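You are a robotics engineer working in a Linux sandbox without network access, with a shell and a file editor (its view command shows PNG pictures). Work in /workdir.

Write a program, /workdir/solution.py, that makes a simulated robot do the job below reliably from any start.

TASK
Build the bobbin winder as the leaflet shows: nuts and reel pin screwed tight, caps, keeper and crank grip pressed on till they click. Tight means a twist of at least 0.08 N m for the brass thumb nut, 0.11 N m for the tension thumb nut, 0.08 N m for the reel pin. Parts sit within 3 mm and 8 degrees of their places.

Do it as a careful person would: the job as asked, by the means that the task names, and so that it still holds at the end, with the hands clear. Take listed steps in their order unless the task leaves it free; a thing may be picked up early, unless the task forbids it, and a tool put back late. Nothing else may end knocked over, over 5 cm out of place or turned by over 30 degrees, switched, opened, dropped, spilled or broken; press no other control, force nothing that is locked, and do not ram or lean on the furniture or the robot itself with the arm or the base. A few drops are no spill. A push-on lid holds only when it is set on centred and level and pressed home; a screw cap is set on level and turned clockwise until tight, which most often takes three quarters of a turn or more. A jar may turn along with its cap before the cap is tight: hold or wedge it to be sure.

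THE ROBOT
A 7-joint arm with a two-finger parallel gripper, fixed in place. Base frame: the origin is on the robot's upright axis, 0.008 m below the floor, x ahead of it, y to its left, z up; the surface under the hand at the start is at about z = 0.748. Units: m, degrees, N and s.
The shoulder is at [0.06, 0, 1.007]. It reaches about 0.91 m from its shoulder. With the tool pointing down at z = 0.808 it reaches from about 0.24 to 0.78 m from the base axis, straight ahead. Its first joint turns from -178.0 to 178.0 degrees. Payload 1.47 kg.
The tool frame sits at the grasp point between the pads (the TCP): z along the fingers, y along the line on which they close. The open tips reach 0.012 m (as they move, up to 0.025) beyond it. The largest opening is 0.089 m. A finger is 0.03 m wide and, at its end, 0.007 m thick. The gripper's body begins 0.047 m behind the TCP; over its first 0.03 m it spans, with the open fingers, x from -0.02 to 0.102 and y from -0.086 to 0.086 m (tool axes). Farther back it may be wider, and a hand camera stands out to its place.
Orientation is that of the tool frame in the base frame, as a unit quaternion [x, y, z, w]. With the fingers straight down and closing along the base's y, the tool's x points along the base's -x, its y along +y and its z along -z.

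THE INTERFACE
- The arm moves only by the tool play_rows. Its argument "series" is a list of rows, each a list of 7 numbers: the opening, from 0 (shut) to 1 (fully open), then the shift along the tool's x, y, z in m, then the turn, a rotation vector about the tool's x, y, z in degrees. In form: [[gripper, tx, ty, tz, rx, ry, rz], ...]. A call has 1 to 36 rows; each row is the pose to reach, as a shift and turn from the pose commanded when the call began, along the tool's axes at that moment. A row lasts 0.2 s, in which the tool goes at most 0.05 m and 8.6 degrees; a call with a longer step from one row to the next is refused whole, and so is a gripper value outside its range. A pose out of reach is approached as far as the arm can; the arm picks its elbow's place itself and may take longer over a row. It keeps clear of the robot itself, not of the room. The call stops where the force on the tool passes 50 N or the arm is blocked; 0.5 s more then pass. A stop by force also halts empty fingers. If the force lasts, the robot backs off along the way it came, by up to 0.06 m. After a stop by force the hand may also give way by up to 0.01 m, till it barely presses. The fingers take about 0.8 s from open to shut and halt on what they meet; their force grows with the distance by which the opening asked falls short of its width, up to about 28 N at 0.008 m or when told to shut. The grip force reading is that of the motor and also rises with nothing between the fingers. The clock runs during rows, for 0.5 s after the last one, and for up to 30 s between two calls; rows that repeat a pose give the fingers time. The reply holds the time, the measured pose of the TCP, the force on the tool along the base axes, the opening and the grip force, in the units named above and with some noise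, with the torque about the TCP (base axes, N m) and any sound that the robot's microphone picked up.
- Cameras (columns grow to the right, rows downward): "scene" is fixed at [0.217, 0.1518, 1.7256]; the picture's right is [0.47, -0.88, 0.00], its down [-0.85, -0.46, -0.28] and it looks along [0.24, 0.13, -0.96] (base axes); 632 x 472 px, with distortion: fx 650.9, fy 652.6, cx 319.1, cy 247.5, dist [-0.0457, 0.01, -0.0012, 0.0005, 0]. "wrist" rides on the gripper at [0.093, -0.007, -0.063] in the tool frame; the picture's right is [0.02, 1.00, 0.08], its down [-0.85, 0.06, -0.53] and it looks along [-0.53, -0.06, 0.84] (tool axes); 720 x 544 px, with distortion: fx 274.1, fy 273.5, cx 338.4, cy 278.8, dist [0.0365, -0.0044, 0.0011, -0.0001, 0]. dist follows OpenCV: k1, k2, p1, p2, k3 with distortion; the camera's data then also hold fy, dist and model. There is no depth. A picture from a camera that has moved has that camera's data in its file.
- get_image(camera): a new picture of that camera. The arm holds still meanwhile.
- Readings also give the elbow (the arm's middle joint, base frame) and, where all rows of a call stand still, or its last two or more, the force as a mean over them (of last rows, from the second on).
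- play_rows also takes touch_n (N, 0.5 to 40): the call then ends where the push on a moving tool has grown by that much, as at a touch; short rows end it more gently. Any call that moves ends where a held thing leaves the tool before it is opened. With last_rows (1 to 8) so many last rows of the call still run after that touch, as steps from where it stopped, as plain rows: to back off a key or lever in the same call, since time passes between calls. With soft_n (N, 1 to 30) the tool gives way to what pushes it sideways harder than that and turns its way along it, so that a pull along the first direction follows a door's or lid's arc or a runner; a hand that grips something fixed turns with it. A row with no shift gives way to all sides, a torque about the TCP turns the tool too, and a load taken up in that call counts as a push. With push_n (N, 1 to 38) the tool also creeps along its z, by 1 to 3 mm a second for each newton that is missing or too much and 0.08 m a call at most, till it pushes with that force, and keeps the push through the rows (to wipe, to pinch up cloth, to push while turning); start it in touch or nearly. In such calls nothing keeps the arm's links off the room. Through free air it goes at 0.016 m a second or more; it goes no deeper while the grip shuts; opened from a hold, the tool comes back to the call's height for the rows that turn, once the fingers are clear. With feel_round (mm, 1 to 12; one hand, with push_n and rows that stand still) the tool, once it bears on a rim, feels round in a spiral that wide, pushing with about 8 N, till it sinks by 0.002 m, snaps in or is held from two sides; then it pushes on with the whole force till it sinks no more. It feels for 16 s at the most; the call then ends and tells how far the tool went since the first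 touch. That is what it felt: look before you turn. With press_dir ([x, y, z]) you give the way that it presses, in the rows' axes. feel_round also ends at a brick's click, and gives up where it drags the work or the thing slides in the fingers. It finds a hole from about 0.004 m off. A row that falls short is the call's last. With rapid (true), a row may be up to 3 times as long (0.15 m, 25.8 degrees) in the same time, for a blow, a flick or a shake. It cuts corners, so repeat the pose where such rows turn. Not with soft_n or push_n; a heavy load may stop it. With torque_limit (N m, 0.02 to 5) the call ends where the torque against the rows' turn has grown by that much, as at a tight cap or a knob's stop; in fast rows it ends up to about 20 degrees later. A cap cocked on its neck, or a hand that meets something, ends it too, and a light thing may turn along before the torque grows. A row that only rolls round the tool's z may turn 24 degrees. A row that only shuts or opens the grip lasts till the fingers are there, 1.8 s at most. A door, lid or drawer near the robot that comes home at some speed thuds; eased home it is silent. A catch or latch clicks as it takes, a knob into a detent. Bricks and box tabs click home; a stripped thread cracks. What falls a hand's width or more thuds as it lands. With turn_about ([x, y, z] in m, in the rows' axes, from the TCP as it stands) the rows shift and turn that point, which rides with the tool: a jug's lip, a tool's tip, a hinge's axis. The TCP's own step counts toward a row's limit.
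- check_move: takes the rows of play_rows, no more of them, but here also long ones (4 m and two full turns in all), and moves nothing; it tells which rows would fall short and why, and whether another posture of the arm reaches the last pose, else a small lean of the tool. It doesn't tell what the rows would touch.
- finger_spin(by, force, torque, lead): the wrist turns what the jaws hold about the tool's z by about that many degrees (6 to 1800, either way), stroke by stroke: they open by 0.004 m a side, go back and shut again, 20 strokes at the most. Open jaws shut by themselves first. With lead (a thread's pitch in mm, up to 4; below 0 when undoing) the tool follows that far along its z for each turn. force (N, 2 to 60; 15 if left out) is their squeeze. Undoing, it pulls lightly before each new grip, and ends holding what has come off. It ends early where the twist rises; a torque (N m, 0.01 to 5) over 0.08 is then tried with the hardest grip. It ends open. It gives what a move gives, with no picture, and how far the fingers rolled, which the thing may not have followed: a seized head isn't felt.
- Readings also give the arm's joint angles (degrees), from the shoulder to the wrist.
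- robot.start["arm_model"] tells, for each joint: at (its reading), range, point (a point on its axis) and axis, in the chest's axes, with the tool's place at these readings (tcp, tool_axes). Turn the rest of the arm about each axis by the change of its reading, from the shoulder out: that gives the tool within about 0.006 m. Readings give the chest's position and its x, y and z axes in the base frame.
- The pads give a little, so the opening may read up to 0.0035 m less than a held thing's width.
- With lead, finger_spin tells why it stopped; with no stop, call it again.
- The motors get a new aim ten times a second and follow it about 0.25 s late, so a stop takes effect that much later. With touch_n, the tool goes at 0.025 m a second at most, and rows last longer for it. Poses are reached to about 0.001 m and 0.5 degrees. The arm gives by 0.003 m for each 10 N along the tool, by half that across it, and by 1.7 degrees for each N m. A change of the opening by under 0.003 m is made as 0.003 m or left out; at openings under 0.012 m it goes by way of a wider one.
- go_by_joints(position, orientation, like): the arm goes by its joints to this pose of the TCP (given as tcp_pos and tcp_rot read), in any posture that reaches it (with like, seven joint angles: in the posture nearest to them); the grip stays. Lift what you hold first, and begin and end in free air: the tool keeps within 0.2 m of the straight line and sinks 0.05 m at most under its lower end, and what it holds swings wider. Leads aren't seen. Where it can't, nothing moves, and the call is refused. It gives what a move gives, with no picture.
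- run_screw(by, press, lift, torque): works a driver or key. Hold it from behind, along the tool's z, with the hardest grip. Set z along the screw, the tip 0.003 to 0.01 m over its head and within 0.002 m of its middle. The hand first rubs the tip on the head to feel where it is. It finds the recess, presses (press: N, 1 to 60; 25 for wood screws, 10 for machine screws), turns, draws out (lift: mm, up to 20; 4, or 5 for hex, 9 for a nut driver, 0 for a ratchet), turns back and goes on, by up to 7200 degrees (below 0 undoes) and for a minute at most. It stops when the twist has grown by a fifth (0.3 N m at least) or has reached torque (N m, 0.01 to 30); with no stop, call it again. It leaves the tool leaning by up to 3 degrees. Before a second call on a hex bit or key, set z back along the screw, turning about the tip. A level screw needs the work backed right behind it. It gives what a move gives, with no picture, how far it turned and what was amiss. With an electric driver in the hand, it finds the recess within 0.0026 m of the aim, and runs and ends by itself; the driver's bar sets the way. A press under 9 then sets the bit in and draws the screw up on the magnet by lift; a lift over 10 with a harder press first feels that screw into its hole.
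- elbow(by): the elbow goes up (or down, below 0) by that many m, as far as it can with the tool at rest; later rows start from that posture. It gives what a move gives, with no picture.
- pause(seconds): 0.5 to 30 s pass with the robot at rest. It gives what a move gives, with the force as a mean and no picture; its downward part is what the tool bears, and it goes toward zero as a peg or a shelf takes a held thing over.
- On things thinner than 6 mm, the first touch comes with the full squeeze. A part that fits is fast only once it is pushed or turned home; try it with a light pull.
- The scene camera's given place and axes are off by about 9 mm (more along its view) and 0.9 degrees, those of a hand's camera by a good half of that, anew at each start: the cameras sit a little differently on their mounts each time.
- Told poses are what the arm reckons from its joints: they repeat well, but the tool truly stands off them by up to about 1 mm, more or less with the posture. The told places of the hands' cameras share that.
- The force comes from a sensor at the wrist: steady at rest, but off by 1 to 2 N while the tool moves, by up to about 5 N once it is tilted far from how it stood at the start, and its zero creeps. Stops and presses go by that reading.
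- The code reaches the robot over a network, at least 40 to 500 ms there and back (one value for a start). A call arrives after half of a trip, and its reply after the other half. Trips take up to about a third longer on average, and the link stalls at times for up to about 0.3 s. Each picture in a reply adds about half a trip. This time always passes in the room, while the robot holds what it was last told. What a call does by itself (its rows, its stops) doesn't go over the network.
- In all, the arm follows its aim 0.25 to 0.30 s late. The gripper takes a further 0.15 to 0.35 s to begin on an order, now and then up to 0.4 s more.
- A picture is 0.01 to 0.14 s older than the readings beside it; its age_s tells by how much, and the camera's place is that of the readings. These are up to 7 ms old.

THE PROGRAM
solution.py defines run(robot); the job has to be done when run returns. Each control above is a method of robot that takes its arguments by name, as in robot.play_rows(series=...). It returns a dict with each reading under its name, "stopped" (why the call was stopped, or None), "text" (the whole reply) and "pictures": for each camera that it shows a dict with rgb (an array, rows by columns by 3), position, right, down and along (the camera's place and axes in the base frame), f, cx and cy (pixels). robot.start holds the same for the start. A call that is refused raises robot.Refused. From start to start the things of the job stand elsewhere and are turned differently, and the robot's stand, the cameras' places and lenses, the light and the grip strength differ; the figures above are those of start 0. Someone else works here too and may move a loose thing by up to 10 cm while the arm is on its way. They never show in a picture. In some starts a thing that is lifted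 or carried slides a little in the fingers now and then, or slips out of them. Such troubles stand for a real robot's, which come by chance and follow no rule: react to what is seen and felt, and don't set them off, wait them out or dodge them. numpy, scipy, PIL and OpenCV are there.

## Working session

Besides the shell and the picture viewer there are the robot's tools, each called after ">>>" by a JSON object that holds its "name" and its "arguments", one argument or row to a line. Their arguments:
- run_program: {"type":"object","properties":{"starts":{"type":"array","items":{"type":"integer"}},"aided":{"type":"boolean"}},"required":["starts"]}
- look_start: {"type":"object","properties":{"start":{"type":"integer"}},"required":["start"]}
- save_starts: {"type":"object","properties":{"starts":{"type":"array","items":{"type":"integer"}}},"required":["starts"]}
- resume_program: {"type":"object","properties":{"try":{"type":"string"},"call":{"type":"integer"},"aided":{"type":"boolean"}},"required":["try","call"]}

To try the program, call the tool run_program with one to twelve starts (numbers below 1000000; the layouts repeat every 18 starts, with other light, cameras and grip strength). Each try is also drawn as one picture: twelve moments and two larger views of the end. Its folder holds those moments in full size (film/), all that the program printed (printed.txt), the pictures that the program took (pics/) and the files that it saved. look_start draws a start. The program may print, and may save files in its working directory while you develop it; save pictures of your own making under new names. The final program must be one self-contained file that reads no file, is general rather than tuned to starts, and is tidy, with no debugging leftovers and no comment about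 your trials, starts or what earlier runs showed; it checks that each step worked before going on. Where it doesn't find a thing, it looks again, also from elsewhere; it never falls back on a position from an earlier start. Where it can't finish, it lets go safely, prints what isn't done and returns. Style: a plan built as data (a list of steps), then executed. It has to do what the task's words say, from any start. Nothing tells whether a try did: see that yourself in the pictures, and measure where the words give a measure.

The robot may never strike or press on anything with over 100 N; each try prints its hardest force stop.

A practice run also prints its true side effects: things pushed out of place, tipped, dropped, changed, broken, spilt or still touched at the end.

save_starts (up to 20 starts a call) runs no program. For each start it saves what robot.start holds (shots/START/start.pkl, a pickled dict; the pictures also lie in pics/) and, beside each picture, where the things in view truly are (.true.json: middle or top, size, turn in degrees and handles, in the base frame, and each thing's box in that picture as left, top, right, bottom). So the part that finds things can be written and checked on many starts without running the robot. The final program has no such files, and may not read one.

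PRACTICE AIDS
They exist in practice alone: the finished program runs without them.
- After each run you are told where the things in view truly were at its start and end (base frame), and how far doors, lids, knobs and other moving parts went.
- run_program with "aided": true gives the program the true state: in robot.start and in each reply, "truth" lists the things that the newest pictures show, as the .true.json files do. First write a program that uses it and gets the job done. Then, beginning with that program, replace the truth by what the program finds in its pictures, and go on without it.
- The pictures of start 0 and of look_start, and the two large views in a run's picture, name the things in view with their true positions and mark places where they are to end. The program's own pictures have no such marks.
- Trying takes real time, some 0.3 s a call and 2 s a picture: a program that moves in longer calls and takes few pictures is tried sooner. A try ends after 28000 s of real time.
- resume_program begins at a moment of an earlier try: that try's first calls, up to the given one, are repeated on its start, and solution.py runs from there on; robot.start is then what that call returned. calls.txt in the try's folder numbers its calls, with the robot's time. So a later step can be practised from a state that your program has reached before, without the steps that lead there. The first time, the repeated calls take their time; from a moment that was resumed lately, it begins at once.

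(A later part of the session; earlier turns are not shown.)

```bash
cd /workdir && cat src/l_job.py
```

```text
# A part goes on a post: its foot passes the entry height and ends at the seat (nominal mm over the plate).
Step = namedtuple("Step", "part post entry seat finish twist", defaults=("set", 0.0))
STEPS = [
    Step("spacer collar", "wheel post", 37, 0),
    Step("spacer collar", "idler post", 30.3, 0),
    Step("spacer collar", "spindle post", 16.8, 0),
    Step("spindle pulley", "spindle post", 16.8, 7.7),
    Step("hand wheel", "wheel post", 37, 7.7),
    Step("idler wheel", "idler post", 30.3, 7.7),
    Step("brass thumb nut", "wheel post", 37, 28.3, "screw", 0.08),
    Step("idler cap", "idler post", 30.3, 21.6, "press"),
    Step("crank grip", "crank pin", 33.7, 18.0, "press"),
    Step("bobbin", "spindle post", 39.7, 19.5),
    Step("bobbin keeper", "spindle post", 39.7, 31.3, "press"),
    Step("tension disc", "tension post", 35.5, 7.7),
    Step("tension disc", "tension post", 35.5, 10.7),
    Step("tension spring", "tension post", 35.5, 13.7),
    Step("tension thumb nut", "tension post", 35.5, 26.3, "screw", 0.11),
    Step("reel pin", "reel boss", 7.7, 1.2, "screw", 0.08),
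    Step("felt washer", "reel boss", 77.2, 17.5),
    Step("thread reel", "reel boss", 77.2, 21.5),
    Step("reel cap", "reel boss", 77.2, 68.8, "press"),
]
THREAD = 1.0 * MM
UPRIGHT_PITCHES = {0: 0.0, -10: 1.5, -20: 2.0, -30: 2.5, -40: 3.0, -50: 4.0, 10: 2.0, 20: 3.0}


class Job:
    """Carries out the steps."""

    def __init__(self, robot):
        self.arm = Arm(robot)
        self.bench = Bench(self.arm)
        self.hold, self.last_seen, self.crank = None, None, 0.0
        self.near_post, self.base_moved = False, False

    def prepare(self):
        self.bench.find_base()
        self.bench.feel_plate()
        self.stand_back()
        self.bench.missing = [step.part for step in STEPS] + ["pin holder"]
        self.bench.search()

    def local(self, step, height):
        if step.post == "crank pin":
            return POSTS["wheel post"] + CRANK_THROW * level(self.crank) + height * UP
        return POSTS[step.post] + height * UP

    def target(self, step, height=None):
        base = self.bench.base
        return Body(step.part, base.place(self.local(step, step.seat if height is None else height)), UP, base.scale)

    def travel(self, space, pose):
        """Goes to a pose, low over the table if a part is held and over everything if not."""
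        self.arm.lift_elbow()
        if self.hold:
            self.arm.follow(space.route(pose, 0.0, bounds(self.hold)))
        else:
            self.arm.follow(space.route(pose, space.table + HIGH * (apart(pose[0], self.arm.tcp) > 0.03)))

    def stand_back(self):
        self.arm.rise(self.bench.base.table + HIGH)
        self.arm.grip(FULL_WIDTH)

    def locate(self, name):
        bench = self.bench
        for near in [self.last_seen] * (self.last_seen is not None) + [None, None]:
            if any(body.name == name for body in bench.loose) and (name not in bench.missing or near is None):
                break
            self.stand_back()
            bench.search(near)
        self.last_seen = None
        bodies = [body for body in bench.loose if body.name == name]
        if not bodies:
            raise Trouble(f"the {name} was not found")
        return min(bodies, key=lambda body: body.tilt + apart(body.foot, bench.base.top))

    def grips(self, body):
        return abs(self.arm.width - grip_width(body) + 0.5 * MM) < 2.5 * MM

    def seize(self, body, p, R):
        """Slides the fingers round a part till they are in that pose, and shuts them on it."""
        arm = self.arm
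        arm.move(p - 0.010 * R[:, 2], R, 0.005, touch_n=5)
        if arm.stopped or not arm.move(p, R, 0.004, touch_n=5) and np.linalg.norm(p - arm.tcp) > 1.5 * MM:
            raise Trouble(f"the fingers met something on their way to the {body.name}")
        hold = body.within(*arm.pose)
        arm.grip(0)
        if not self.grips(body):
            arm.grip(grip_width(body) + SLACK)
            raise Trouble(f"the fingers did not close on the {body.name}")
        self.hold = hold._replace(foot=hold.foot * [1, 0, 1], axis=unit(hold.axis * [1, 0, 1]))

    def shift_on_table(self, body):
        """How far a part stands from where it was thought to, by a picture from close by."""
        view = self.bench.look()
        view.shade = 0.7
        score, seen = slide([view], body, NUDGES)
        shift = fit_body([view], seen, np.eye(3)[:2] * MM).foot - body.foot
        self.arm.robot.say("seen %.2f" % score, shift[:2] * 1e3)
        if score < 0.1:
            raise Trouble(f"the {body.name} is no longer where it was")
        return shift * ramp(np.linalg.norm(shift), -0.5 * MM, 1.5 * MM)

    def take(self, body, grasp):
        """Looks at the part once more, and picks it up."""
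        arm, bench = self.arm, self.bench
        arm.grip(grip_width(body) + SLACK)
        self.travel(bench.space(), hover(grasp))
        bench.lose(body)
        self.last_seen = body.middle
        arm.robot.say("take", body.name, 0, "[] hold", grasp.hold.foot * 1e3, np.round(heading_and_pitch(grasp.pose[1])))
        shift = self.shift_on_table(body)
        self.seize(body.posed(body.middle + shift), grasp.pose[0] + shift, grasp.pose[1])
        if body.name in HOLDERS:
            bench.pedestals.append(body.foot)
        arm.rise(arm.tcp[2] + 0.025)

    def resting_place(self, hold, tilt, near, ignored=None):
        """A pose in which to set a held part down with that tilt, and how it will then lie; None if there is none."""
        space, exact = self.bench.space(ignored), pitch_for(hold, tilt)
        pitch = np.clip(exact, *PITCHES)
        if abs(exact - pitch) > 14:
            return None
        for spot in self.bench.free_spots(near, hold.radius if tilt == 0 else hold.height / 2)[:160:4]:
            poses = []
            for heading in range(0, 360, 20):
                R = facing(heading, pitch)
                turned = hold.moved(0, R)
                poses.append((spot - np.r_[turned.middle[:2], turned.hull()[:, 2].min()], R))
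            poses = list(itertools.compress(poses, space.allows(poses, fingers_round(hold), 0.005)))
            while poses:
                pose = space.pick_of(poses, fingers_round(hold))
                axis = UP if tilt == 0 else facing(heading_and_pitch(pose[1])[0], exact) @ hold.axis
                body = hold.posed(spot + (hold.height / 2 if tilt == 0 else hold.radius) * UP, axis)
                if tilt == 0 or next(grasps(space, body, {PITCHES[0]: 0.0}), None):
                    return pose, body
                poses = [other for other in poses if other is not pose]
        return None

    def set_down(self, pose, body):
        arm, (p, R) = self.arm, pose
        self.travel(self.bench.space(), (p + 0.020 * UP, R))
        arm.move(p - 0.006 * UP, R, 0.003, touch_n=3)
        arm.grip(grip_width(body) + SLACK)
        self.hold, self.last_seen = None, body.middle
        arm.rise(arm.tcp[2] + body.height + 0.015)

    def rearrange(self, body):
        """Sets a part that can't go straight to its post down upright in the open, or at least lying handily."""
        space = self.bench.space(body)
        for tilt in (0, 90) if body.tilt > 45 else (0,):
            for grasp in itertools.islice(grasps(space, body, righting_pitches(body, tilt) or {0: 0.0}), 12):
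                rest = self.resting_place(grasp.hold, tilt, body.middle, body)
                if rest:
                    self.take(body, grasp)
                    return self.set_down(*rest)
        self.bench.lose(body)
        self.last_seen = body.middle
        raise Trouble(f"the hand can't get at the {body.name}")

    def pose_on_post(self, step, hold, heading=None):
        """The pose in which the held part is on its seat; None if the hand can't be there."""
        space, target, fingers = self.bench.space(), self.target(step), fingers_round(hold, 0.007)
        headings = self.bench.base.yaw + np.arange(0, 360, 10) if heading is None else [heading]
        poses = [(target.foot - R @ hold.foot, R) for R in (facing(way, pitch_for(hold)) for way in headings)]
        above = (step.entry - step.seat + 16) * MM * UP
        fine = space.allows(poses, fingers, 0.0) & space.allows([(p + above, R) for p, R in poses], fingers)
        costs = np.abs(np.sin(np.radians(np.subtract(headings, self.bench.base.yaw))))
        if step.finish == "screw":
            costs = -np.cumprod([np.roll(fine, k) for k in range(16)], 0).sum(0) / 8
        return space.pick_of(list(itertools.compress(poses, fine)), fingers, costs[fine], 0.0) if fine.any() else None

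    def fetch(self, step):
        """Gets the step's part into the hand so that it can go on its post; gives the hand's heading there, if that matters."""
        bench = self.bench
        for _ in range(5):
            body = self.locate(step.part)
            if body.tilt == 0:
                wheel = step.part == "hand wheel"
                swing = bench.base.yaw - bench.crank_heading(self.views_of_wheel(body), body) if wheel else None
                for grasp in itertools.islice(grasps(bench.space(body), body, UPRIGHT_PITCHES), 60 if wheel else 12):
                    heading = heading_and_pitch(grasp.pose[1])[0] + swing if wheel else None
                    if self.pose_on_post(step, grasp.hold, heading):
                        self.take(body, grasp)
                        return heading
            self.rearrange(body)
        raise Trouble(f"the {step.part} could not be stood up")

    def views_of_wheel(self, wheel):
        return self.bench.views_round(wheel.at(15), 0.12, self.bench.stands[0].heading + np.array([-70, 70]))

    def views_of_post(self, step):
        """Views of the step's place from both sides of the base."""
        bench = self.bench
        self.stand_back()
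        for _ in range(2):
            views = bench.views_round(self.target(step).middle, 0.12, bench.base.yaw + np.array([-90, 90]))
            if bench.follow_base(views):
                return views
            bench.find_base_again()
        raise Trouble("the base can't be made out")

    def note_crank(self, views):
        bench = self.bench
        bench.built = [entry for entry in bench.built if entry[0] != "crank pin"]
        wheel = next(body for body in bench.assembly() if body.name == "hand wheel")
        self.crank = wrap(bench.crank_heading([view.past(bench.assembly()) for view in views], wheel) - bench.base.yaw)
        self.arm.robot.say("crank", self.crank)
        bench.built.append(("crank pin", POSTS["wheel post"] + CRANK_THROW * level(self.crank) + 17.7 * UP))

    def shift_in_hand(self, view):
        """How far the held part seems to have slid along the pads."""
        body, view.shade = self.hold.moved(view.tcp, view.tool), 0.25
        score, seen = slide([view], body, np.outer(np.arange(-12, 12.1, 0.5), view.tool[:, 0] * MM))
        return np.array([score, (fit_body([view], seen, [view.tool[:, 0] * MM]).foot - body.foot) @ view.tool[:, 0] * 1e3])

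    def above_seat(self, step):
        """How far the held part is above its seat, in nominal mm."""
        return (self.hold.moved(*self.arm.pose).foot - self.target(step).foot)[2] / (MM * self.hold.scale)

    def bring(self, step, heading):
        """Brings the held part to just above its post."""
        arm, bench = self.arm, self.bench
        pose = self.pose_on_post(step, self.hold, heading)
        if not pose:
            raise Trouble(f"the hand can't bring the {step.part} to its post")
        R = pose[1]
        self.travel(bench.space(), (self.target(step, step.entry + 14).foot - R @ self.hold.foot, R))
        view = bench.look()
        if not bench.follow_base([view.past([self.hold.moved(*arm.pose)])]):
            self.base_moved = True
            raise Trouble("the base is no longer where it was")
        arm.robot.say("inhand", self.shift_in_hand(view))
        arm.move(self.target(step, step.entry + 6).foot - R @ self.hold.foot, R, 0.004, touch_n=5)

    def lower(self, step):
        """Lowers the held part down its post as far as it goes lightly, feeling round wherever it catches."""
        arm = self.arm
        R = facing(heading_and_pitch(arm.tool)[0], pitch_for(self.hold))
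        threaded = step.entry - step.seat + (4 if step.finish == "screw" else -3.5)
        goal = self.target(step, step.seat - 3).foot - R @ self.hold.foot
        for tries_left in (3, 2, 1, 0):
            arm.move(goal, R, 0.003, touch_n=5)
            if not arm.holds:
                raise Trouble(f"the {step.part} slipped from the fingers")
            if self.above_seat(step) < (2 if step.finish == "set" else threaded) or not tries_left:
                break
            arm.robot.say("caught", self.above_seat(step))
            arm.feel_round(2 if self.above_seat(step) < threaded else 4)
            goal = np.r_[arm.tcp[:2], goal[2]]
        if self.above_seat(step) > threaded:
            raise Trouble(f"the {step.part} did not go onto its post")

    def let_go_on_post(self, step):
        target = self.target(step)
        self.arm.grip(grip_width(target) + 0.007)
        self.hold, self.last_seen = None, target.foot
        top = max(self.target(step, step.entry).foot[2], target.foot[2] + target.height + 0.004)
        self.arm.rise(top + tip_reach(self.arm.width) + 0.014)

    def press(self, step):
        """Presses a cap with the shut finger tips till it clicks."""
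        arm, target, space = self.arm, self.target(step), self.bench.space()
        home = target.foot + (target.height + tip_reach(0)) * UP
        pose = space.pick_of([(home, facing(heading)) for heading in range(0, 360, 10)], finger_boxes(0))
        if not pose:
            raise Trouble(f"the hand can't get onto the {step.part}")
        arm.grip(0)
        self.travel(space, (home + 0.016 * UP, pose[1]))
        arm.move(home - 0.003 * UP, pose[1], 0.003, touch_n=4)
        rest = arm.force
        for _ in range(20):
            push, off = arm.force - rest, arm.tcp - home
            if arm.clicks and push[2] > 12 or np.linalg.norm(push) > 42 or off[2] < -0.004:
                break
            if not arm.move(arm.tcp + (0.2 * MM * push - off) * [1, 1, 0] - (0.004 if push[2] < 25 else 0.002) * UP, step=0.002):
                break
        arm.robot.say("pressed", (arm.tcp - home) * 1e3, arm.force)
        arm.rise(home[2] + 0.018)
        arm.grip(grip_width(target) + SLACK)
        if not arm.clicks:
            raise Trouble(f"the {step.part} did not click")

    def turned(self, step, angles):
        """The hand's poses as it turns clockwise about the step's post and follows the thread down."""
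        axis, (p, R) = self.target(step).foot, self.arm.pose
        if apart(p, axis) < 2 * MM:
            axis = p
        return [(axis + turn(UP, -angle) @ (p - axis) - THREAD * angle / 360 * UP, turn(UP, -angle) @ R) for angle in angles]

    def stroke_on(self, part, depth):
        """The heading from which fingers that cover this much (mm) of a part can turn it furthest: its length and pose."""
        centre = part.at(BANDS[part.name][2] - depth) + tip_reach(grip_width(part)) * UP
        headings = heading_and_pitch(self.arm.tool)[0] + np.arange(185, -186, -5)
        fine = self.bench.space().allows([(centre, facing(way)) for way in headings], fingers_round(part, 0.005), 0.0015)
        runs = np.cumprod([np.r_[fine[k:], np.zeros(k)] for k in range(34)], 0).sum(0)
        first = np.argmax(runs - np.abs(np.arange(len(runs)) - 4) / 100)
        return 5.0 * (runs[first] - 1), (centre, facing(headings[first]))

    def twist(self, step, stroke):
        """Turns the held part by up to that stroke; gives how far it went, and whether it then bears the twist with a margin."""
        arm = self.arm
        zero, before = arm.torque[2], heading_and_pitch(arm.tool)[0]
        if not arm.holds:
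            arm.grip(0)
            if not self.grips(self.target(step)):
                raise Trouble(f"the {step.part} was lost while it was turned")
        centring = 0.2 * MM * arm.force * [1, 1, 0] * (np.hypot(*arm.force[:2]) > 2)
        arm.play([(p + centring, R) for p, R in self.turned(step, np.linspace(0, stroke, int(stroke / 8) + 2)[1:])], torque_limit=0.08)
        done, firm = wrap(before - heading_and_pitch(arm.tool)[0] - 90) + 90, 0
        easy = 0 if arm.stopped or arm.torque[2] - zero > 0.04 else 3
        while easy < (12 if firm else 3):
            twist = arm.torque[2] - zero
            easy, firm = (0 if twist > 0.04 else easy + 1), firm + (twist > 1.4 * step.twist)
            if twist > 1.9 * step.twist or firm > 7 and twist > 1.4 * step.twist:
                arm.robot.say("tight", twist, firm)
                return done, True
            if done > stroke - 2:
                break
            arm.play(self.turned(step, (1.5, 3)))
            done += 3
        return done, False

    def screw(self, step):
        """Turns a part down its thread, stroke by stroke, till it is tight; gives the degrees that took."""
        arm, target = self.arm, self.target(step)
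        run = np.clip(self.above_seat(step), 0, 6)
        free = self.bench.space().allows(self.turned(step, np.arange(5, 166, 5)), fingers_round(target, 0.005), 0.001)
        stroke, total = 5.0 * np.cumprod(free).sum(), 0.0
        while total < 4500:
            done, tight = self.twist(step, stroke) if stroke else (0.0, False)
            total += done
            if tight:
                arm.robot.say("total", total)
                return total
            arm.grip(grip_width(target) + 0.005)
            self.hold = None
            part = self.target(step, step.seat + max(run - THREAD / MM * total / 360, 0))
            _, low, high = BANDS[step.part]
            stroke, pose = max((self.stroke_on(part, depth) for depth in (high - low, 4.5)), key=lambda option: option[0])
            if stroke < 20:
                raise Trouble(f"there is no room to turn the {step.part}")
            self.roll_to(pose, fingers_round(part, 0.005))
        raise Trouble(f"the {step.part} did not get tight")

    def roll_to(self, pose, fingers):
        """Rolls the open fingers round a post to a pose, rising over whatever is in the way."""
        arm, space, (p, R) = self.arm, self.bench.space(), pose
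        arm.lift_elbow()
        rolls = space.postures(np.array([p, arm.tcp]), np.array([R, arm.tool]))[0][:, 6]
        swings = [turn(UP, angle) @ R for angle in np.linspace(rolls[0] - rolls[1], 0, 24)]
        for rise in np.arange(0, 0.03, 0.003) + max(arm.tcp[2] - p[2] - MM, 0):
            path = [(p + rise * UP, S) for S in swings]
            if space.allows(path, fingers, 0.0008)[1:].all():
                return arm.follow([path[0], path[12], path[-1], pose])
        raise Trouble("the fingers can't roll round the post")

    def height_on_post(self, step, views):
        """How far (mm) above its seat the pictures show the part; None if they don't show it on its post."""
        rises = np.arange(-1, step.entry - step.seat + 1, 0.5)
        views = [view.past(self.bench.assembly()) for view in views]
        scores = agreement(views, self.target(step), lattice([0], [0], rises)) * np.where(rises < 1.6, 1.5, 1.0)
        self.arm.robot.say("onpost %.2f" % scores.max(), rises[scores.argmax()])
        return rises[scores.argmax()] if scores.max() > 0.16 else None

    def take_on_post(self, step):
        """Takes hold of the step's part if it is on its post; tells whether it is."""
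        arm, rise = self.arm, self.height_on_post(step, self.views_of_post(step))
        part = self.target(step, step.seat + (rise if rise and rise > 2 else 0))
        reach = tip_reach(grip_width(part)) + max(BANDS[step.part][1], 1) * MM
        pose = self.pose_on_post(step, part._replace(foot=reach * UP, axis=-UP))
        if pose:
            arm.grip(grip_width(part) + 0.007)
            self.travel(self.bench.space(), (pose[0] + (step.entry - step.seat + 16) * MM * UP + part.height * UP, pose[1]))
            try:
                self.seize(part, part.foot + reach * UP, pose[1])
            except Trouble:
                arm.rise(self.bench.base.table + HIGH)
        return self.hold is not None

    def attempt(self, step):
        arm, bench = self.arm, self.bench
        if self.base_moved:
            bench.find_base_again()
            self.base_moved = False
        felt = self.near_post and self.take_on_post(step)
        if not felt:
            self.near_post, arm.clicks = False, 0
            if step.post == "crank pin":
                self.note_crank(self.views_of_post(step))
            self.bring(step, self.fetch(step))
        self.near_post = True
        self.lower(step)
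        arm.robot.say("left", self.above_seat(step))
        home = self.screw(step) > 1400 if step.finish == "screw" else self.above_seat(step) < 2 or step.finish == "press"
        self.let_go_on_post(step)
        if step.finish == "press":
            self.press(step)
        views = [bench.look()]
        if not (home and (self.height_on_post(step, views) is not None or felt)):
            views = self.views_of_post(step)
            rise = self.height_on_post(step, views)
            if rise is None or rise > 2:
                raise Trouble(f"the {step.part} is not seen on its seat")
        bench.missing.remove(step.part)
        bench.built.append((step.part, self.local(step, step.seat)))
        if step.part in ("hand wheel", "idler wheel"):
            self.note_crank(views)

    def recover(self):
        """Frees the hand after a mishap, setting down whatever it holds."""
        arm = self.arm
        if self.hold and arm.holds:
            arm.rise(arm.tcp[2] + 0.03)
            rest = self.resting_place(self.hold, 0, arm.tcp) or self.resting_place(self.hold, 90, arm.tcp)
            if rest:
                self.set_down(*rest)
                self.near_post = False
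        elif self.hold:
            self.hold, self.last_seen = None, arm.tcp
        arm.rise(self.bench.base.table + HIGH)

    def do(self, step):
        self.last_seen, self.near_post = None, False
        for again in range(6):
            try:
                if again:
                    self.recover()
                return self.attempt(step)
            except Trouble as trouble:
                self.arm.robot.say("TROUBLE", trouble)
                print(f"{step.part}: {trouble}")
        raise Trouble(f"the {step.part} could not be fitted")
```

```bash
cd /workdir && cat src/a_head.py src/b_kin.py src/h_arm.py src/i_space.py src/k_grasp.py
```

```text
"""Builds the bobbin winder shown on the leaflet."""
import copy
import heapq
import itertools
from collections import namedtuple
from functools import cached_property

import cv2
import numpy as np
from scipy import ndimage
from scipy.optimize import least_squares, linear_sum_assignment
from scipy.spatial.transform import Rotation as Rot

MM = 0.001
UP = np.array([0.0, 0.0, 1.0])


def unit(v):
    v = np.asarray(v, float)
    return v / np.maximum(np.linalg.norm(v, axis=-1, keepdims=True), 1e-12)


def wrap(degrees):
    return (degrees + 180.0) % 360.0 - 180.0


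def bearing(v):
    return np.degrees(np.arctan2(v[1], v[0]))


def level(heading):
    """The horizontal unit vector with that heading."""
    return np.array([np.cos(np.radians(heading)), np.sin(np.radians(heading)), 0.0])


def turn(axis, degrees):
    return Rot.from_rotvec(np.asarray(axis, float) * np.radians(degrees)).as_matrix()


def facing(heading, pitch=0.0):
    """Tool axes with the fingers down and the camera looking toward the heading; pitch swings the fingers that way."""
    return turn(UP, heading) @ turn([0, 1, 0], 180.0 - pitch)


def ramp(value, low, high):
    """0 at low, 1 at high, and level beyond them."""
    return np.clip((value - low) / (high - low), 0.0, 1.0)


def apart(a, b):
    """The distance between points as seen from above."""
    return np.linalg.norm((np.asarray(a) - b)[..., :2], axis=-1)


class Chain:
    """Kinematics of the arm, for many postures at once. Angles are in degrees."""

    def __init__(self, start):
        model = start["arm_model"]
        chest = np.array(start["chest position"])
        self.rest = np.array(model["at"])
        self.limits = np.array(model["range"])
        self.points = np.array(model["point"]) + chest
        self.axes = unit(model["axis"])
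        self.tcp = np.array(model["tcp"]) + chest
        self.tool = Rot.from_matrix(np.array(model["tool_axes"]).T).as_matrix()

    def forward(self, q):
        """Tool positions and axes, and each joint's point and axis."""
        change = np.radians(np.atleast_2d(q) - self.rest)
        R, t = np.tile(np.eye(3), (len(change), 1, 1)), np.zeros((len(change), 3))
        points, axes = [], []
        for point, axis, angle in zip(self.points, self.axes, change.T):
            points.append(R @ point + t)
            axes.append(R @ axis)
            R = R @ Rot.from_rotvec(angle[:, None] * axis).as_matrix()
            t = points[-1] - R @ point
        return R @ self.tcp + t, R @ self.tool, np.stack(points, 1), np.stack(axes, 1)

    def inverse(self, p, R):
        """Postures with the elbow straight up, and how many degrees each is from a limit (below 0: out of reach)."""
        p, R = np.reshape(p, (-1, 3)), np.reshape(R, (-1, 3, 3))
        wrist = p - 0.25 * R[:, :, 2] - self.points[0]
        q = np.tile([0.0, 15.0, 0.0, 110.0, 0.0, 60.0, 0.0], (len(p), 1))
        q[:, 0] = bearing(wrist.T)
        q[:, 6] = wrap(q[:, 0] - bearing(R[:, :, 1].T) - 90.0)
        free = [0, 1, 3, 4, 5, 6]
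        for _ in range(30):
            at, axes_now, points, axes = self.forward(q)
            miss = np.hstack([p - at, 0.3 * Rot.from_matrix(R @ axes_now.transpose(0, 2, 1)).as_rotvec()])
            if np.abs(miss).max() < 1e-5:
                break
            J = np.concatenate([np.cross(axes, at[:, None] - points), 0.3 * axes], 2)[:, free]
            step = np.linalg.solve(J @ J.transpose(0, 2, 1) + 1e-4 * np.eye(6), J @ miss[:, :, None])[:, :, 0]
            q[:, free] += np.degrees(step / np.maximum(1.0, np.abs(step).max(1, keepdims=True) / 0.4))
            q[:, 3] = np.maximum(q[:, 3], 25.0)
        q[:, 6] = wrap(q[:, 6])
        margin = np.minimum(q - self.limits[:, 0], self.limits[:, 1] - q).min(1)
        margin = np.minimum(margin, q[:, 3] - 28.0)
        return q, np.where(np.abs(miss).max(1) < 3e-4, margin, -1.0)


FULL_WIDTH = 0.0888


def tip_reach(width):
    """How far the finger tips stand beyond the TCP at that opening."""
    return np.sqrt(0.055 ** 2 - (width / 2 - 0.009) ** 2) - 0.0299


def finger_boxes(width, inner=None):
    """Boxes (low and high corner, tool frame) round the fingers as they go from that opening to the inner one."""
    out, tip = width / 2, tip_reach(width)
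    face = out if inner is None else inner / 2
    end = max(tip, tip_reach(2 * face))
    one = np.array([[[-0.016, face, tip - 0.012], [0.016, out + 0.0075, end]],
                    [[-0.016, face, tip - 0.030], [0.016, out + 0.012, end - 0.012]],
                    [[-0.016, face, tip - 0.045], [0.016, out + 0.020, end - 0.030]],
                    [[-0.016, face + 0.002, tip - 0.075], [0.016, out + 0.038, end - 0.043]],
                    [[-0.016, min(face, 0.015), -0.100], [0.016, out + 0.042, end - 0.055]]])
    return np.concatenate([one, np.sort(one * [1, -1, 1], axis=1)])


# How far the arm gives to each newton of a push from below.
GIVE = 0.5 * MM


class Trouble(Exception):
    """A move or a check didn't turn out as it should."""


def between(start, end, step=0.03):
    """Poses from one to another, near enough to each other to be rows."""
    (p, R), (q, S) = start, end
    swing = Rot.from_matrix(R.T @ S).as_rotvec()
    count = int(max(np.linalg.norm(q - p) / step, np.degrees(np.linalg.norm(swing)) / 8.2)) + 1
    return [(p + share * (q - p), R @ Rot.from_rotvec(share * swing).as_matrix()) for share in np.arange(1, count + 1) / count]


class Arm:
    """The robot's controls, with poses in the base frame, and its latest readings."""

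    def __init__(self, robot):
        self.robot, self.chain = robot, Chain(robot.start)
        self.clicks = 0
        self.note(robot.start)
        self.opening = self.width
        self.camera = (np.array(robot.start["pictures"]["wrist"]["position"]) - self.tcp) @ self.tool

    def note(self, reply):
        self.tcp, self.tool = np.array(reply["tcp_pos"]), Rot.from_quat(reply["tcp_rot"]).as_matrix()
        self.force, self.torque = np.array(reply["ft_force"]), np.array(reply["wrist_torque"])
        self.width, self.joints = reply["gripper_width"], np.array(reply["joint angles"])
        self.stopped = reply.get("stopped")
        heard = " ".join(line for line in reply.get("text", "").splitlines() if line.startswith("heard"))
        self.clicks += "snap" in heard or "click" in heard

    def call(self, control, **arguments):
        try:
            self.note(getattr(self.robot, control)(**arguments))
        except self.robot.Refused as refusal:
            raise Trouble(f"the robot refused a move ({refusal})")

    @property
    def pose(self):
        return self.tcp, self.tool

    def play(self, poses, **options):
        """Goes through the poses; tells whether it got to their end."""
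        while poses:
            swings = Rot.from_matrix([self.tool.T @ R for _, R in poses[:36]]).as_rotvec(degrees=True)
            count = int(np.cumprod(np.linalg.norm(swings, axis=1) < 170).sum())
            series = [[min(self.opening / FULL_WIDTH, 1.0), *((p - self.tcp) @ self.tool), *swing]
                      for (p, _), swing in zip(poses, swings[:count])]
            self.call("play_rows", series=np.array(series).tolist(), **options)
            if self.stopped:
                return False
            poses = poses[count:] and between(self.pose, poses[count]) + poses[count + 1:]
        return True

    def move(self, p, R=None, step=0.02, **options):
        return self.play(between(self.pose, (p, self.tool if R is None else R), step), **options)

    def follow(self, waypoints, step=0.03):
        """Goes through the waypoints in free air."""
        legs = zip([self.pose] + waypoints, waypoints)
        p, R = waypoints[-1]
        if self.play([pose for start, end in legs for pose in between(start, end, step)]):
            if np.linalg.norm(p - self.tcp) < 2 * MM or self.move(p, R) and np.linalg.norm(p - self.tcp) < 4 * MM:
                return
        raise Trouble(f"the arm stopped short ({self.stopped or 'out of reach'})")

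    def rise(self, height):
        """Goes straight up to that height, also out of a push."""
        for _ in range(3):
            if self.tcp[2] < height - 2 * MM and not self.move(np.r_[self.tcp[:2], height], step=0.012):
                raise Trouble(f"the hand was stopped as it rose ({self.stopped})")

    def lift_elbow(self):
        q, margin = self.chain.inverse(*self.pose)
        if margin[0] > 0 and abs(wrap(q[0, 6] - self.joints[6])) > 6:
            self.call("elbow", by=0.2)

    @property
    def holds(self):
        return self.width > self.opening + 0.003

    def grip(self, opening):
        self.opening = float(np.clip(opening, 0, FULL_WIDTH))
        self.play([self.pose] * 2)

    def feel_round(self, width):
        """Presses lightly down and feels round for a hole, then takes the push off again."""
        rest = self.force[2]
        self.play([self.pose] * 3, push_n=8, feel_round=width, press_dir=(-UP @ self.tool).tolist())
        self.move(self.tcp + GIVE * max(self.force[2] - rest, 0) * UP)

    def picture(self, mount):
        return View(self.robot.get_image(camera="wrist")["pictures"]["wrist"], self.tcp, self.tool, self.width, mount)


# Corners, behind and left of the middle of the leaflet's lower edge, beyond which the arm doesn't go.
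WALLS = np.array([(0.146, -9.0), (0.096, 0.306), (0.030, 0.420)])


def box_distances(points, boxes):
    """For points (..., n, 3), the least distance of any of them from any box; below 0 inside one."""
    gaps = np.abs(points[..., None, :] - boxes.mean(1)) - (boxes[:, 1] - boxes[:, 0]) / 2
    return (np.linalg.norm(np.maximum(gaps, 0), axis=-1) + np.minimum(gaps.max(-1), 0)).min((-1, -2), initial=1.0)


def box_points(boxes, count):
    shares = np.array(list(itertools.product(np.linspace(0, 1, count), repeat=3)))
    return (boxes[:, :1] + shares * (boxes[:, 1:] - boxes[:, :1])).reshape(-1, 3)


def heading_and_pitch(R):
    heading = bearing(R[:, 1]) - 90
    return heading, np.degrees(np.arctan2(R[:, 2] @ level(heading), -R[2, 2]))


class Space:
    """Where the hand can go, given the leaflets, the table's height and points on the small things."""

    def __init__(self, arm, stands, table, ground, points):
        self.arm, self.stands, self.table, self.ground, self.points = arm, stands, table, ground, points
        self.housing = np.array([[[-0.040, -0.054, -0.150], [0.040, 0.054, -0.075]],
                                 [[-0.060, -0.032, -0.132], [0.000, 0.032, -0.080]],
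                                 [[-0.048, -0.048, -0.240], [0.048, 0.048, -0.150]],
                                 [[0.000, -0.020, -0.175], [arm.camera[0] + 0.02, 0.020, arm.camera[2] - 0.02]],
                                 arm.camera + [[-0.020, -0.024, -0.050], [0.034, 0.024, -0.012]],
                                 arm.camera + [[-0.022, -0.024, -0.012], [0.014, 0.024, 0.017]]])

    def from_tall_things(self, points):
        """How far points are from the leaflets, from the wall, and from whatever stands out from it past the table's end."""
        spot = ((points - self.stands[0].foot) @ turn(UP, self.stands[0].heading))[..., None, :2]
        walls = (WALLS - spot).max(-1).min(-1)
        return np.min([walls] + [stand.distance(points) for stand in self.stands], 0)

    def postures(self, p, R):
        """The arm's postures for these poses, and whether each is within reach and keeps the arm clear."""
        q, margin = self.arm.chain.inverse(p, R)
        joints = self.arm.chain.forward(q)[2][:, 3:]
        links = np.concatenate([joints, (joints[:, 1:] + joints[:, :-1]) / 2], 1)
        fine = (margin > 6) & (np.abs(q[:, 6]) < 162) & (links[..., 2].min(1) > self.table + 0.075)
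        for back, least in ((0.13, 0.195), (0.25, 0.175)):
            fine &= apart(p - back * R[:, :, 2], self.arm.chain.points[0]) > least
        return q, fine & (self.from_tall_things(links).min(1) > 0.055)

    def clearance(self, p, R, fingers, held=np.zeros((0, 2, 3))):
        """For each pose, how far the hand stays from things; the bulk of the hand has to keep further off."""
        near, bulk = np.concatenate([fingers, held]), self.housing + [[-0.003], [0.003]]
        boxes = np.concatenate([near, bulk])
        outline = p[:, None] + box_points(boxes, 3) @ R.transpose(0, 2, 1)
        lowest = outline[:, -27 * len(bulk):]
        gaps = [(lowest[..., 2] - self.ground(lowest)).min(1), self.from_tall_things(outline).min(1)]
        low, high = outline.min(1) - 0.015, outline.max(1) + 0.015
        gaps.append([box_distances((self.points[((self.points > a) & (self.points < b)).all(1)] - at) @ axes, boxes)
                     for at, axes, a, b in zip(p, R, low, high)])
        return np.min(gaps, 0)

    def allows(self, poses, fingers, least=0.002):
        """Whether the hand can be in each of these poses."""
        p, R = (np.array(column) for column in zip(*poses))
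        return self.postures(p, R)[1] & (self.clearance(p, R, fingers) > least)

    def pick_of(self, poses, fingers, costs=0.0, least=0.0008):
        """The roomiest and handiest of these poses, or None if the hand can be in none."""
        p, R = (np.array(column) for column in zip(*poses))
        q, fine = self.postures(p, R)
        room = np.full(len(p), -1.0)
        room[fine] = self.clearance(p[fine], R[fine], fingers) if fine.any() else []
        costs = costs + self.awkwardness(q, room)
        return poses[np.where(room > least, costs, np.inf).argmin()] if room.max() > least else None

    def awkwardness(self, q, room):
        roll = q[:, 6]
        return 4 * ramp(room, 0.008, 0) ** 2 + np.abs(roll - self.arm.joints[6]) / 400 + ramp(np.abs(roll), 110, 170)

    def route(self, goal, lowest, held=np.zeros((0, 2, 3))):
        """Waypoints that go up, across and down to a pose, as low as things allow but with the TCP no lower than given."""
        (p, R), (q, S) = self.arm.pose, goal
        (heading, pitch), (end_heading, end_pitch) = heading_and_pitch(R), heading_and_pitch(S)
        swing = wrap(end_heading - heading)
        fingers = finger_boxes(self.arm.width)
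        hubs = [stand.foot - back * level(stand.heading) + side * level(stand.heading + 90)
                for stand in self.stands[:1] for back in (0.15, 0.25) for side in (0.0, 0.15, -0.15, 0.3, -0.3)]
        floor = max(p[2], q[2], lowest)
        ends = self.clearance(np.array([p, q]), np.array([R, S]), fingers, held).min()
        options = itertools.product((0, 0.02, 0.04, 0.07, 0.11, 0.18), [[]] + [[hub, hub] for hub in hubs],
                                    (swing, swing - np.copysign(360, swing)))
        for rise, via, swing in sorted(options, key=lambda o: o[0] + sum(0.02 + 0.05 * apart(hub, (p + q) / 2) for hub in o[1])):
            shares = [0, 0, 1, 1] if via else [0, 1]
            stations = np.array([[*at[:2], floor + rise, heading + share * swing, pitch + share * (end_pitch - pitch)]
                                 for at, share in zip([p, *via, q], shares)])
            path = np.vstack([np.linspace(a, b, int(max(apart(a, b) / 0.02, np.linalg.norm((a - b)[3:]) / 8)) + 2)
                              for a, b in zip(stations, stations[1:])])
            places, axes = path[:, :3], np.array([facing(*angles) for angles in path[:, 3:]])
            joints, fine = self.postures(places, axes)
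            fine[:max(fine.argmax(), 1)] |= fine[:4].any()
            if fine.all() and np.abs(np.diff(joints, axis=0)).max() < 60:
                if self.clearance(places, axes, fingers, held).min() > np.clip(ends - MM, 0.002, 0.009):
                    return list(zip(places, axes)) + [goal]
        raise Trouble("there is no free way for the hand")


# Where each part is held: its radius there, and the heights between which the pads should cover it.
BANDS = {"spacer collar": (7, 1.8, 7.9), "spindle pulley": (8.9, 2.5, 11.8), "idler wheel": (18, 1.8, 8.1),
         "hand wheel": (31.9, 1.8, 8.7), "idler cap": (7, 2.5, 10.4), "brass thumb nut": (8.9, 2.2, 10.7),
         "crank grip": (7, 6, 23.6), "bobbin": (10.2, 1.6, 11.7), "bobbin keeper": (6.5, 2.5, 11.5),
         "tension disc": (12, -1.2, 2.5), "tension spring": (6.3, 2, 11.8), "tension thumb nut": (10.95, 2, 11),
         "reel pin": (7.9, 8.0, 16.4), "felt washer": (13.9, -1, 3.9), "thread reel": (16, 20, 46.8),
         "reel cap": (10, 2.5, 10.5)}
PAD = (0.015, 0.035)
# How much wider than a part the fingers open to go round it.
SLACK = 0.010
# The least and the most that the hand can pitch close to the table.
PITCHES = (-60, 24)
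Grasp = namedtuple("Grasp", "pose hold")


def grip_width(body):
    return 2 * BANDS[body.name][0] * MM * body.scale


def fingers_round(body, slack=SLACK):
    return finger_boxes(grip_width(body) + slack, grip_width(body))


def bounds(body):
    points = body.hull()
    return np.array([[points.min(0), points.max(0)]])


def pitch_for(hold, tilt=0.0):
    """The pitch of the hand, nearest to straight down, at which a held part has that tilt."""
    upright = np.degrees(np.arctan2(-hold.axis[0], -hold.axis[2]))
    return min(wrap(upright + tilt), wrap(upright - tilt), key=abs)


def hover(grasp):
    """The pose short of a grasp from which the fingers slide round the part."""
    p, R = grasp.pose
    return p - R[:, 2] * (tip_reach(grip_width(grasp.hold)) - bounds(grasp.hold)[0, 0, 2] + 0.016), R


def grasps(space, body, pitches, headings=None):
    """Yields the ways in which the hand can take a part, the best first; pitches maps each pitch to its cost."""
    if headings is None:
        headings = bearing(body.axis) + np.array([0, 180]) if 1 < body.tilt < 179 else np.arange(0, 360, 10)
    _, low, high = BANDS[body.name]
    half, tip, fingers = (high - low) / 2 * MM * body.scale, tip_reach(grip_width(body)), fingers_round(body)
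    seats = np.array([(x * MM, 0, tip - depth) for x in (0, -5, 5, -9, 9, -12, 12)
                      for depth in (half, *MM * np.array([-2, -1, 0, 0.5, 1, 2, 3, 4, 6, 8]))])
    angles = np.array(list(itertools.product(headings, pitches)))
    R = np.array([facing(*pair) for pair in angles])
    p = body.at((low + high) / 2) - seats @ R.transpose(0, 2, 1)
    band = seats[:, None] + np.linspace(-half, half, 21)[:, None] * (body.axis @ R)[:, None, None]
    margin = np.minimum(PAD[0] - np.abs(band[..., 0]), tip - band[..., 2])
    covered = (margin > -1e-5).mean(-1) * 2 * half
    edge = lattice((-15, 0, 15), np.array([-1, 1]) * (grip_width(body) / 2 / MM + 1), [tip / MM])
    edge = np.vstack([edge, edge + np.sign(edge) * [0, SLACK / 2 + 0.007, 0]])
    corners = p[:, :, None] + (edge @ R.transpose(0, 2, 1))[:, None]
    above = (corners[..., 2] - space.ground(corners)).min(-1)
    fine = (covered > min(0.003, 0.8 * half)) & (margin.max(-1) > min(0.0025, 0.8 * half)) & (above > 0.2 * MM)
    if body.tilt == 0:
        fine &= corners[..., 2].min(-1) > body.at(min(low - 0.1, max(low - 1, 1.2)))[2]
    costs = (3 * ramp(covered, min(2 * half, 0.010), 0) + ramp(margin.max(-1), 0.005, 0.002) + 2 * ramp(above, 1.3 * MM, 0)
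             + (np.abs(seats[:, 0]) + np.abs(tip - half - seats[:, 2]) / 2) / 0.015
             + np.array([pitches[pitch] for pitch in angles[:, 1]])[:, None])
    costs = np.where(fine, costs, np.inf).reshape(len(R), 7, -1)
    turns, offsets = np.nonzero(np.isfinite(costs).any(2))
    depths = costs.argmin(2)[turns, offsets]
    p, R, costs = p[turns, offsets * costs.shape[2] + depths], R[turns], costs[turns, offsets, depths]
    if not len(p):
        return
    q, fine = space.postures(p, R)
    waiting = [(costs[k] + space.awkwardness(q[[k]], 1.0)[0], k, False) for k in np.flatnonzero(fine)]
    heapq.heapify(waiting)
    while waiting:
        _, k, checked = heapq.heappop(waiting)
        grasp = Grasp((p[k], R[k]), body.within(p[k], R[k]))
        if not checked:
            room = space.clearance(p[[k]], R[[k]], fingers)
            if room[0] > 0.5 * MM:
                heapq.heappush(waiting, (costs[k] + space.awkwardness(q[[k]], room)[0], k, True))
        elif space.allows([*between(grasp.pose, hover(grasp), 0.015), (p[k] + 0.05 * UP, R[k])], fingers, 0.5 * MM).all():
            yield grasp


def righting_pitches(body, tilt):
    """Pitches, with their costs, at which to take a part that is to be turned to that tilt and set down."""
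    swing = abs(body.tilt - tilt)
    return {pitch: abs(pitch) / 60 + max(pitch + swing - PITCHES[1], 0) / 5
            for pitch in range(PITCHES[0], 1, 5) if pitch + swing < PITCHES[1] + 14}
```

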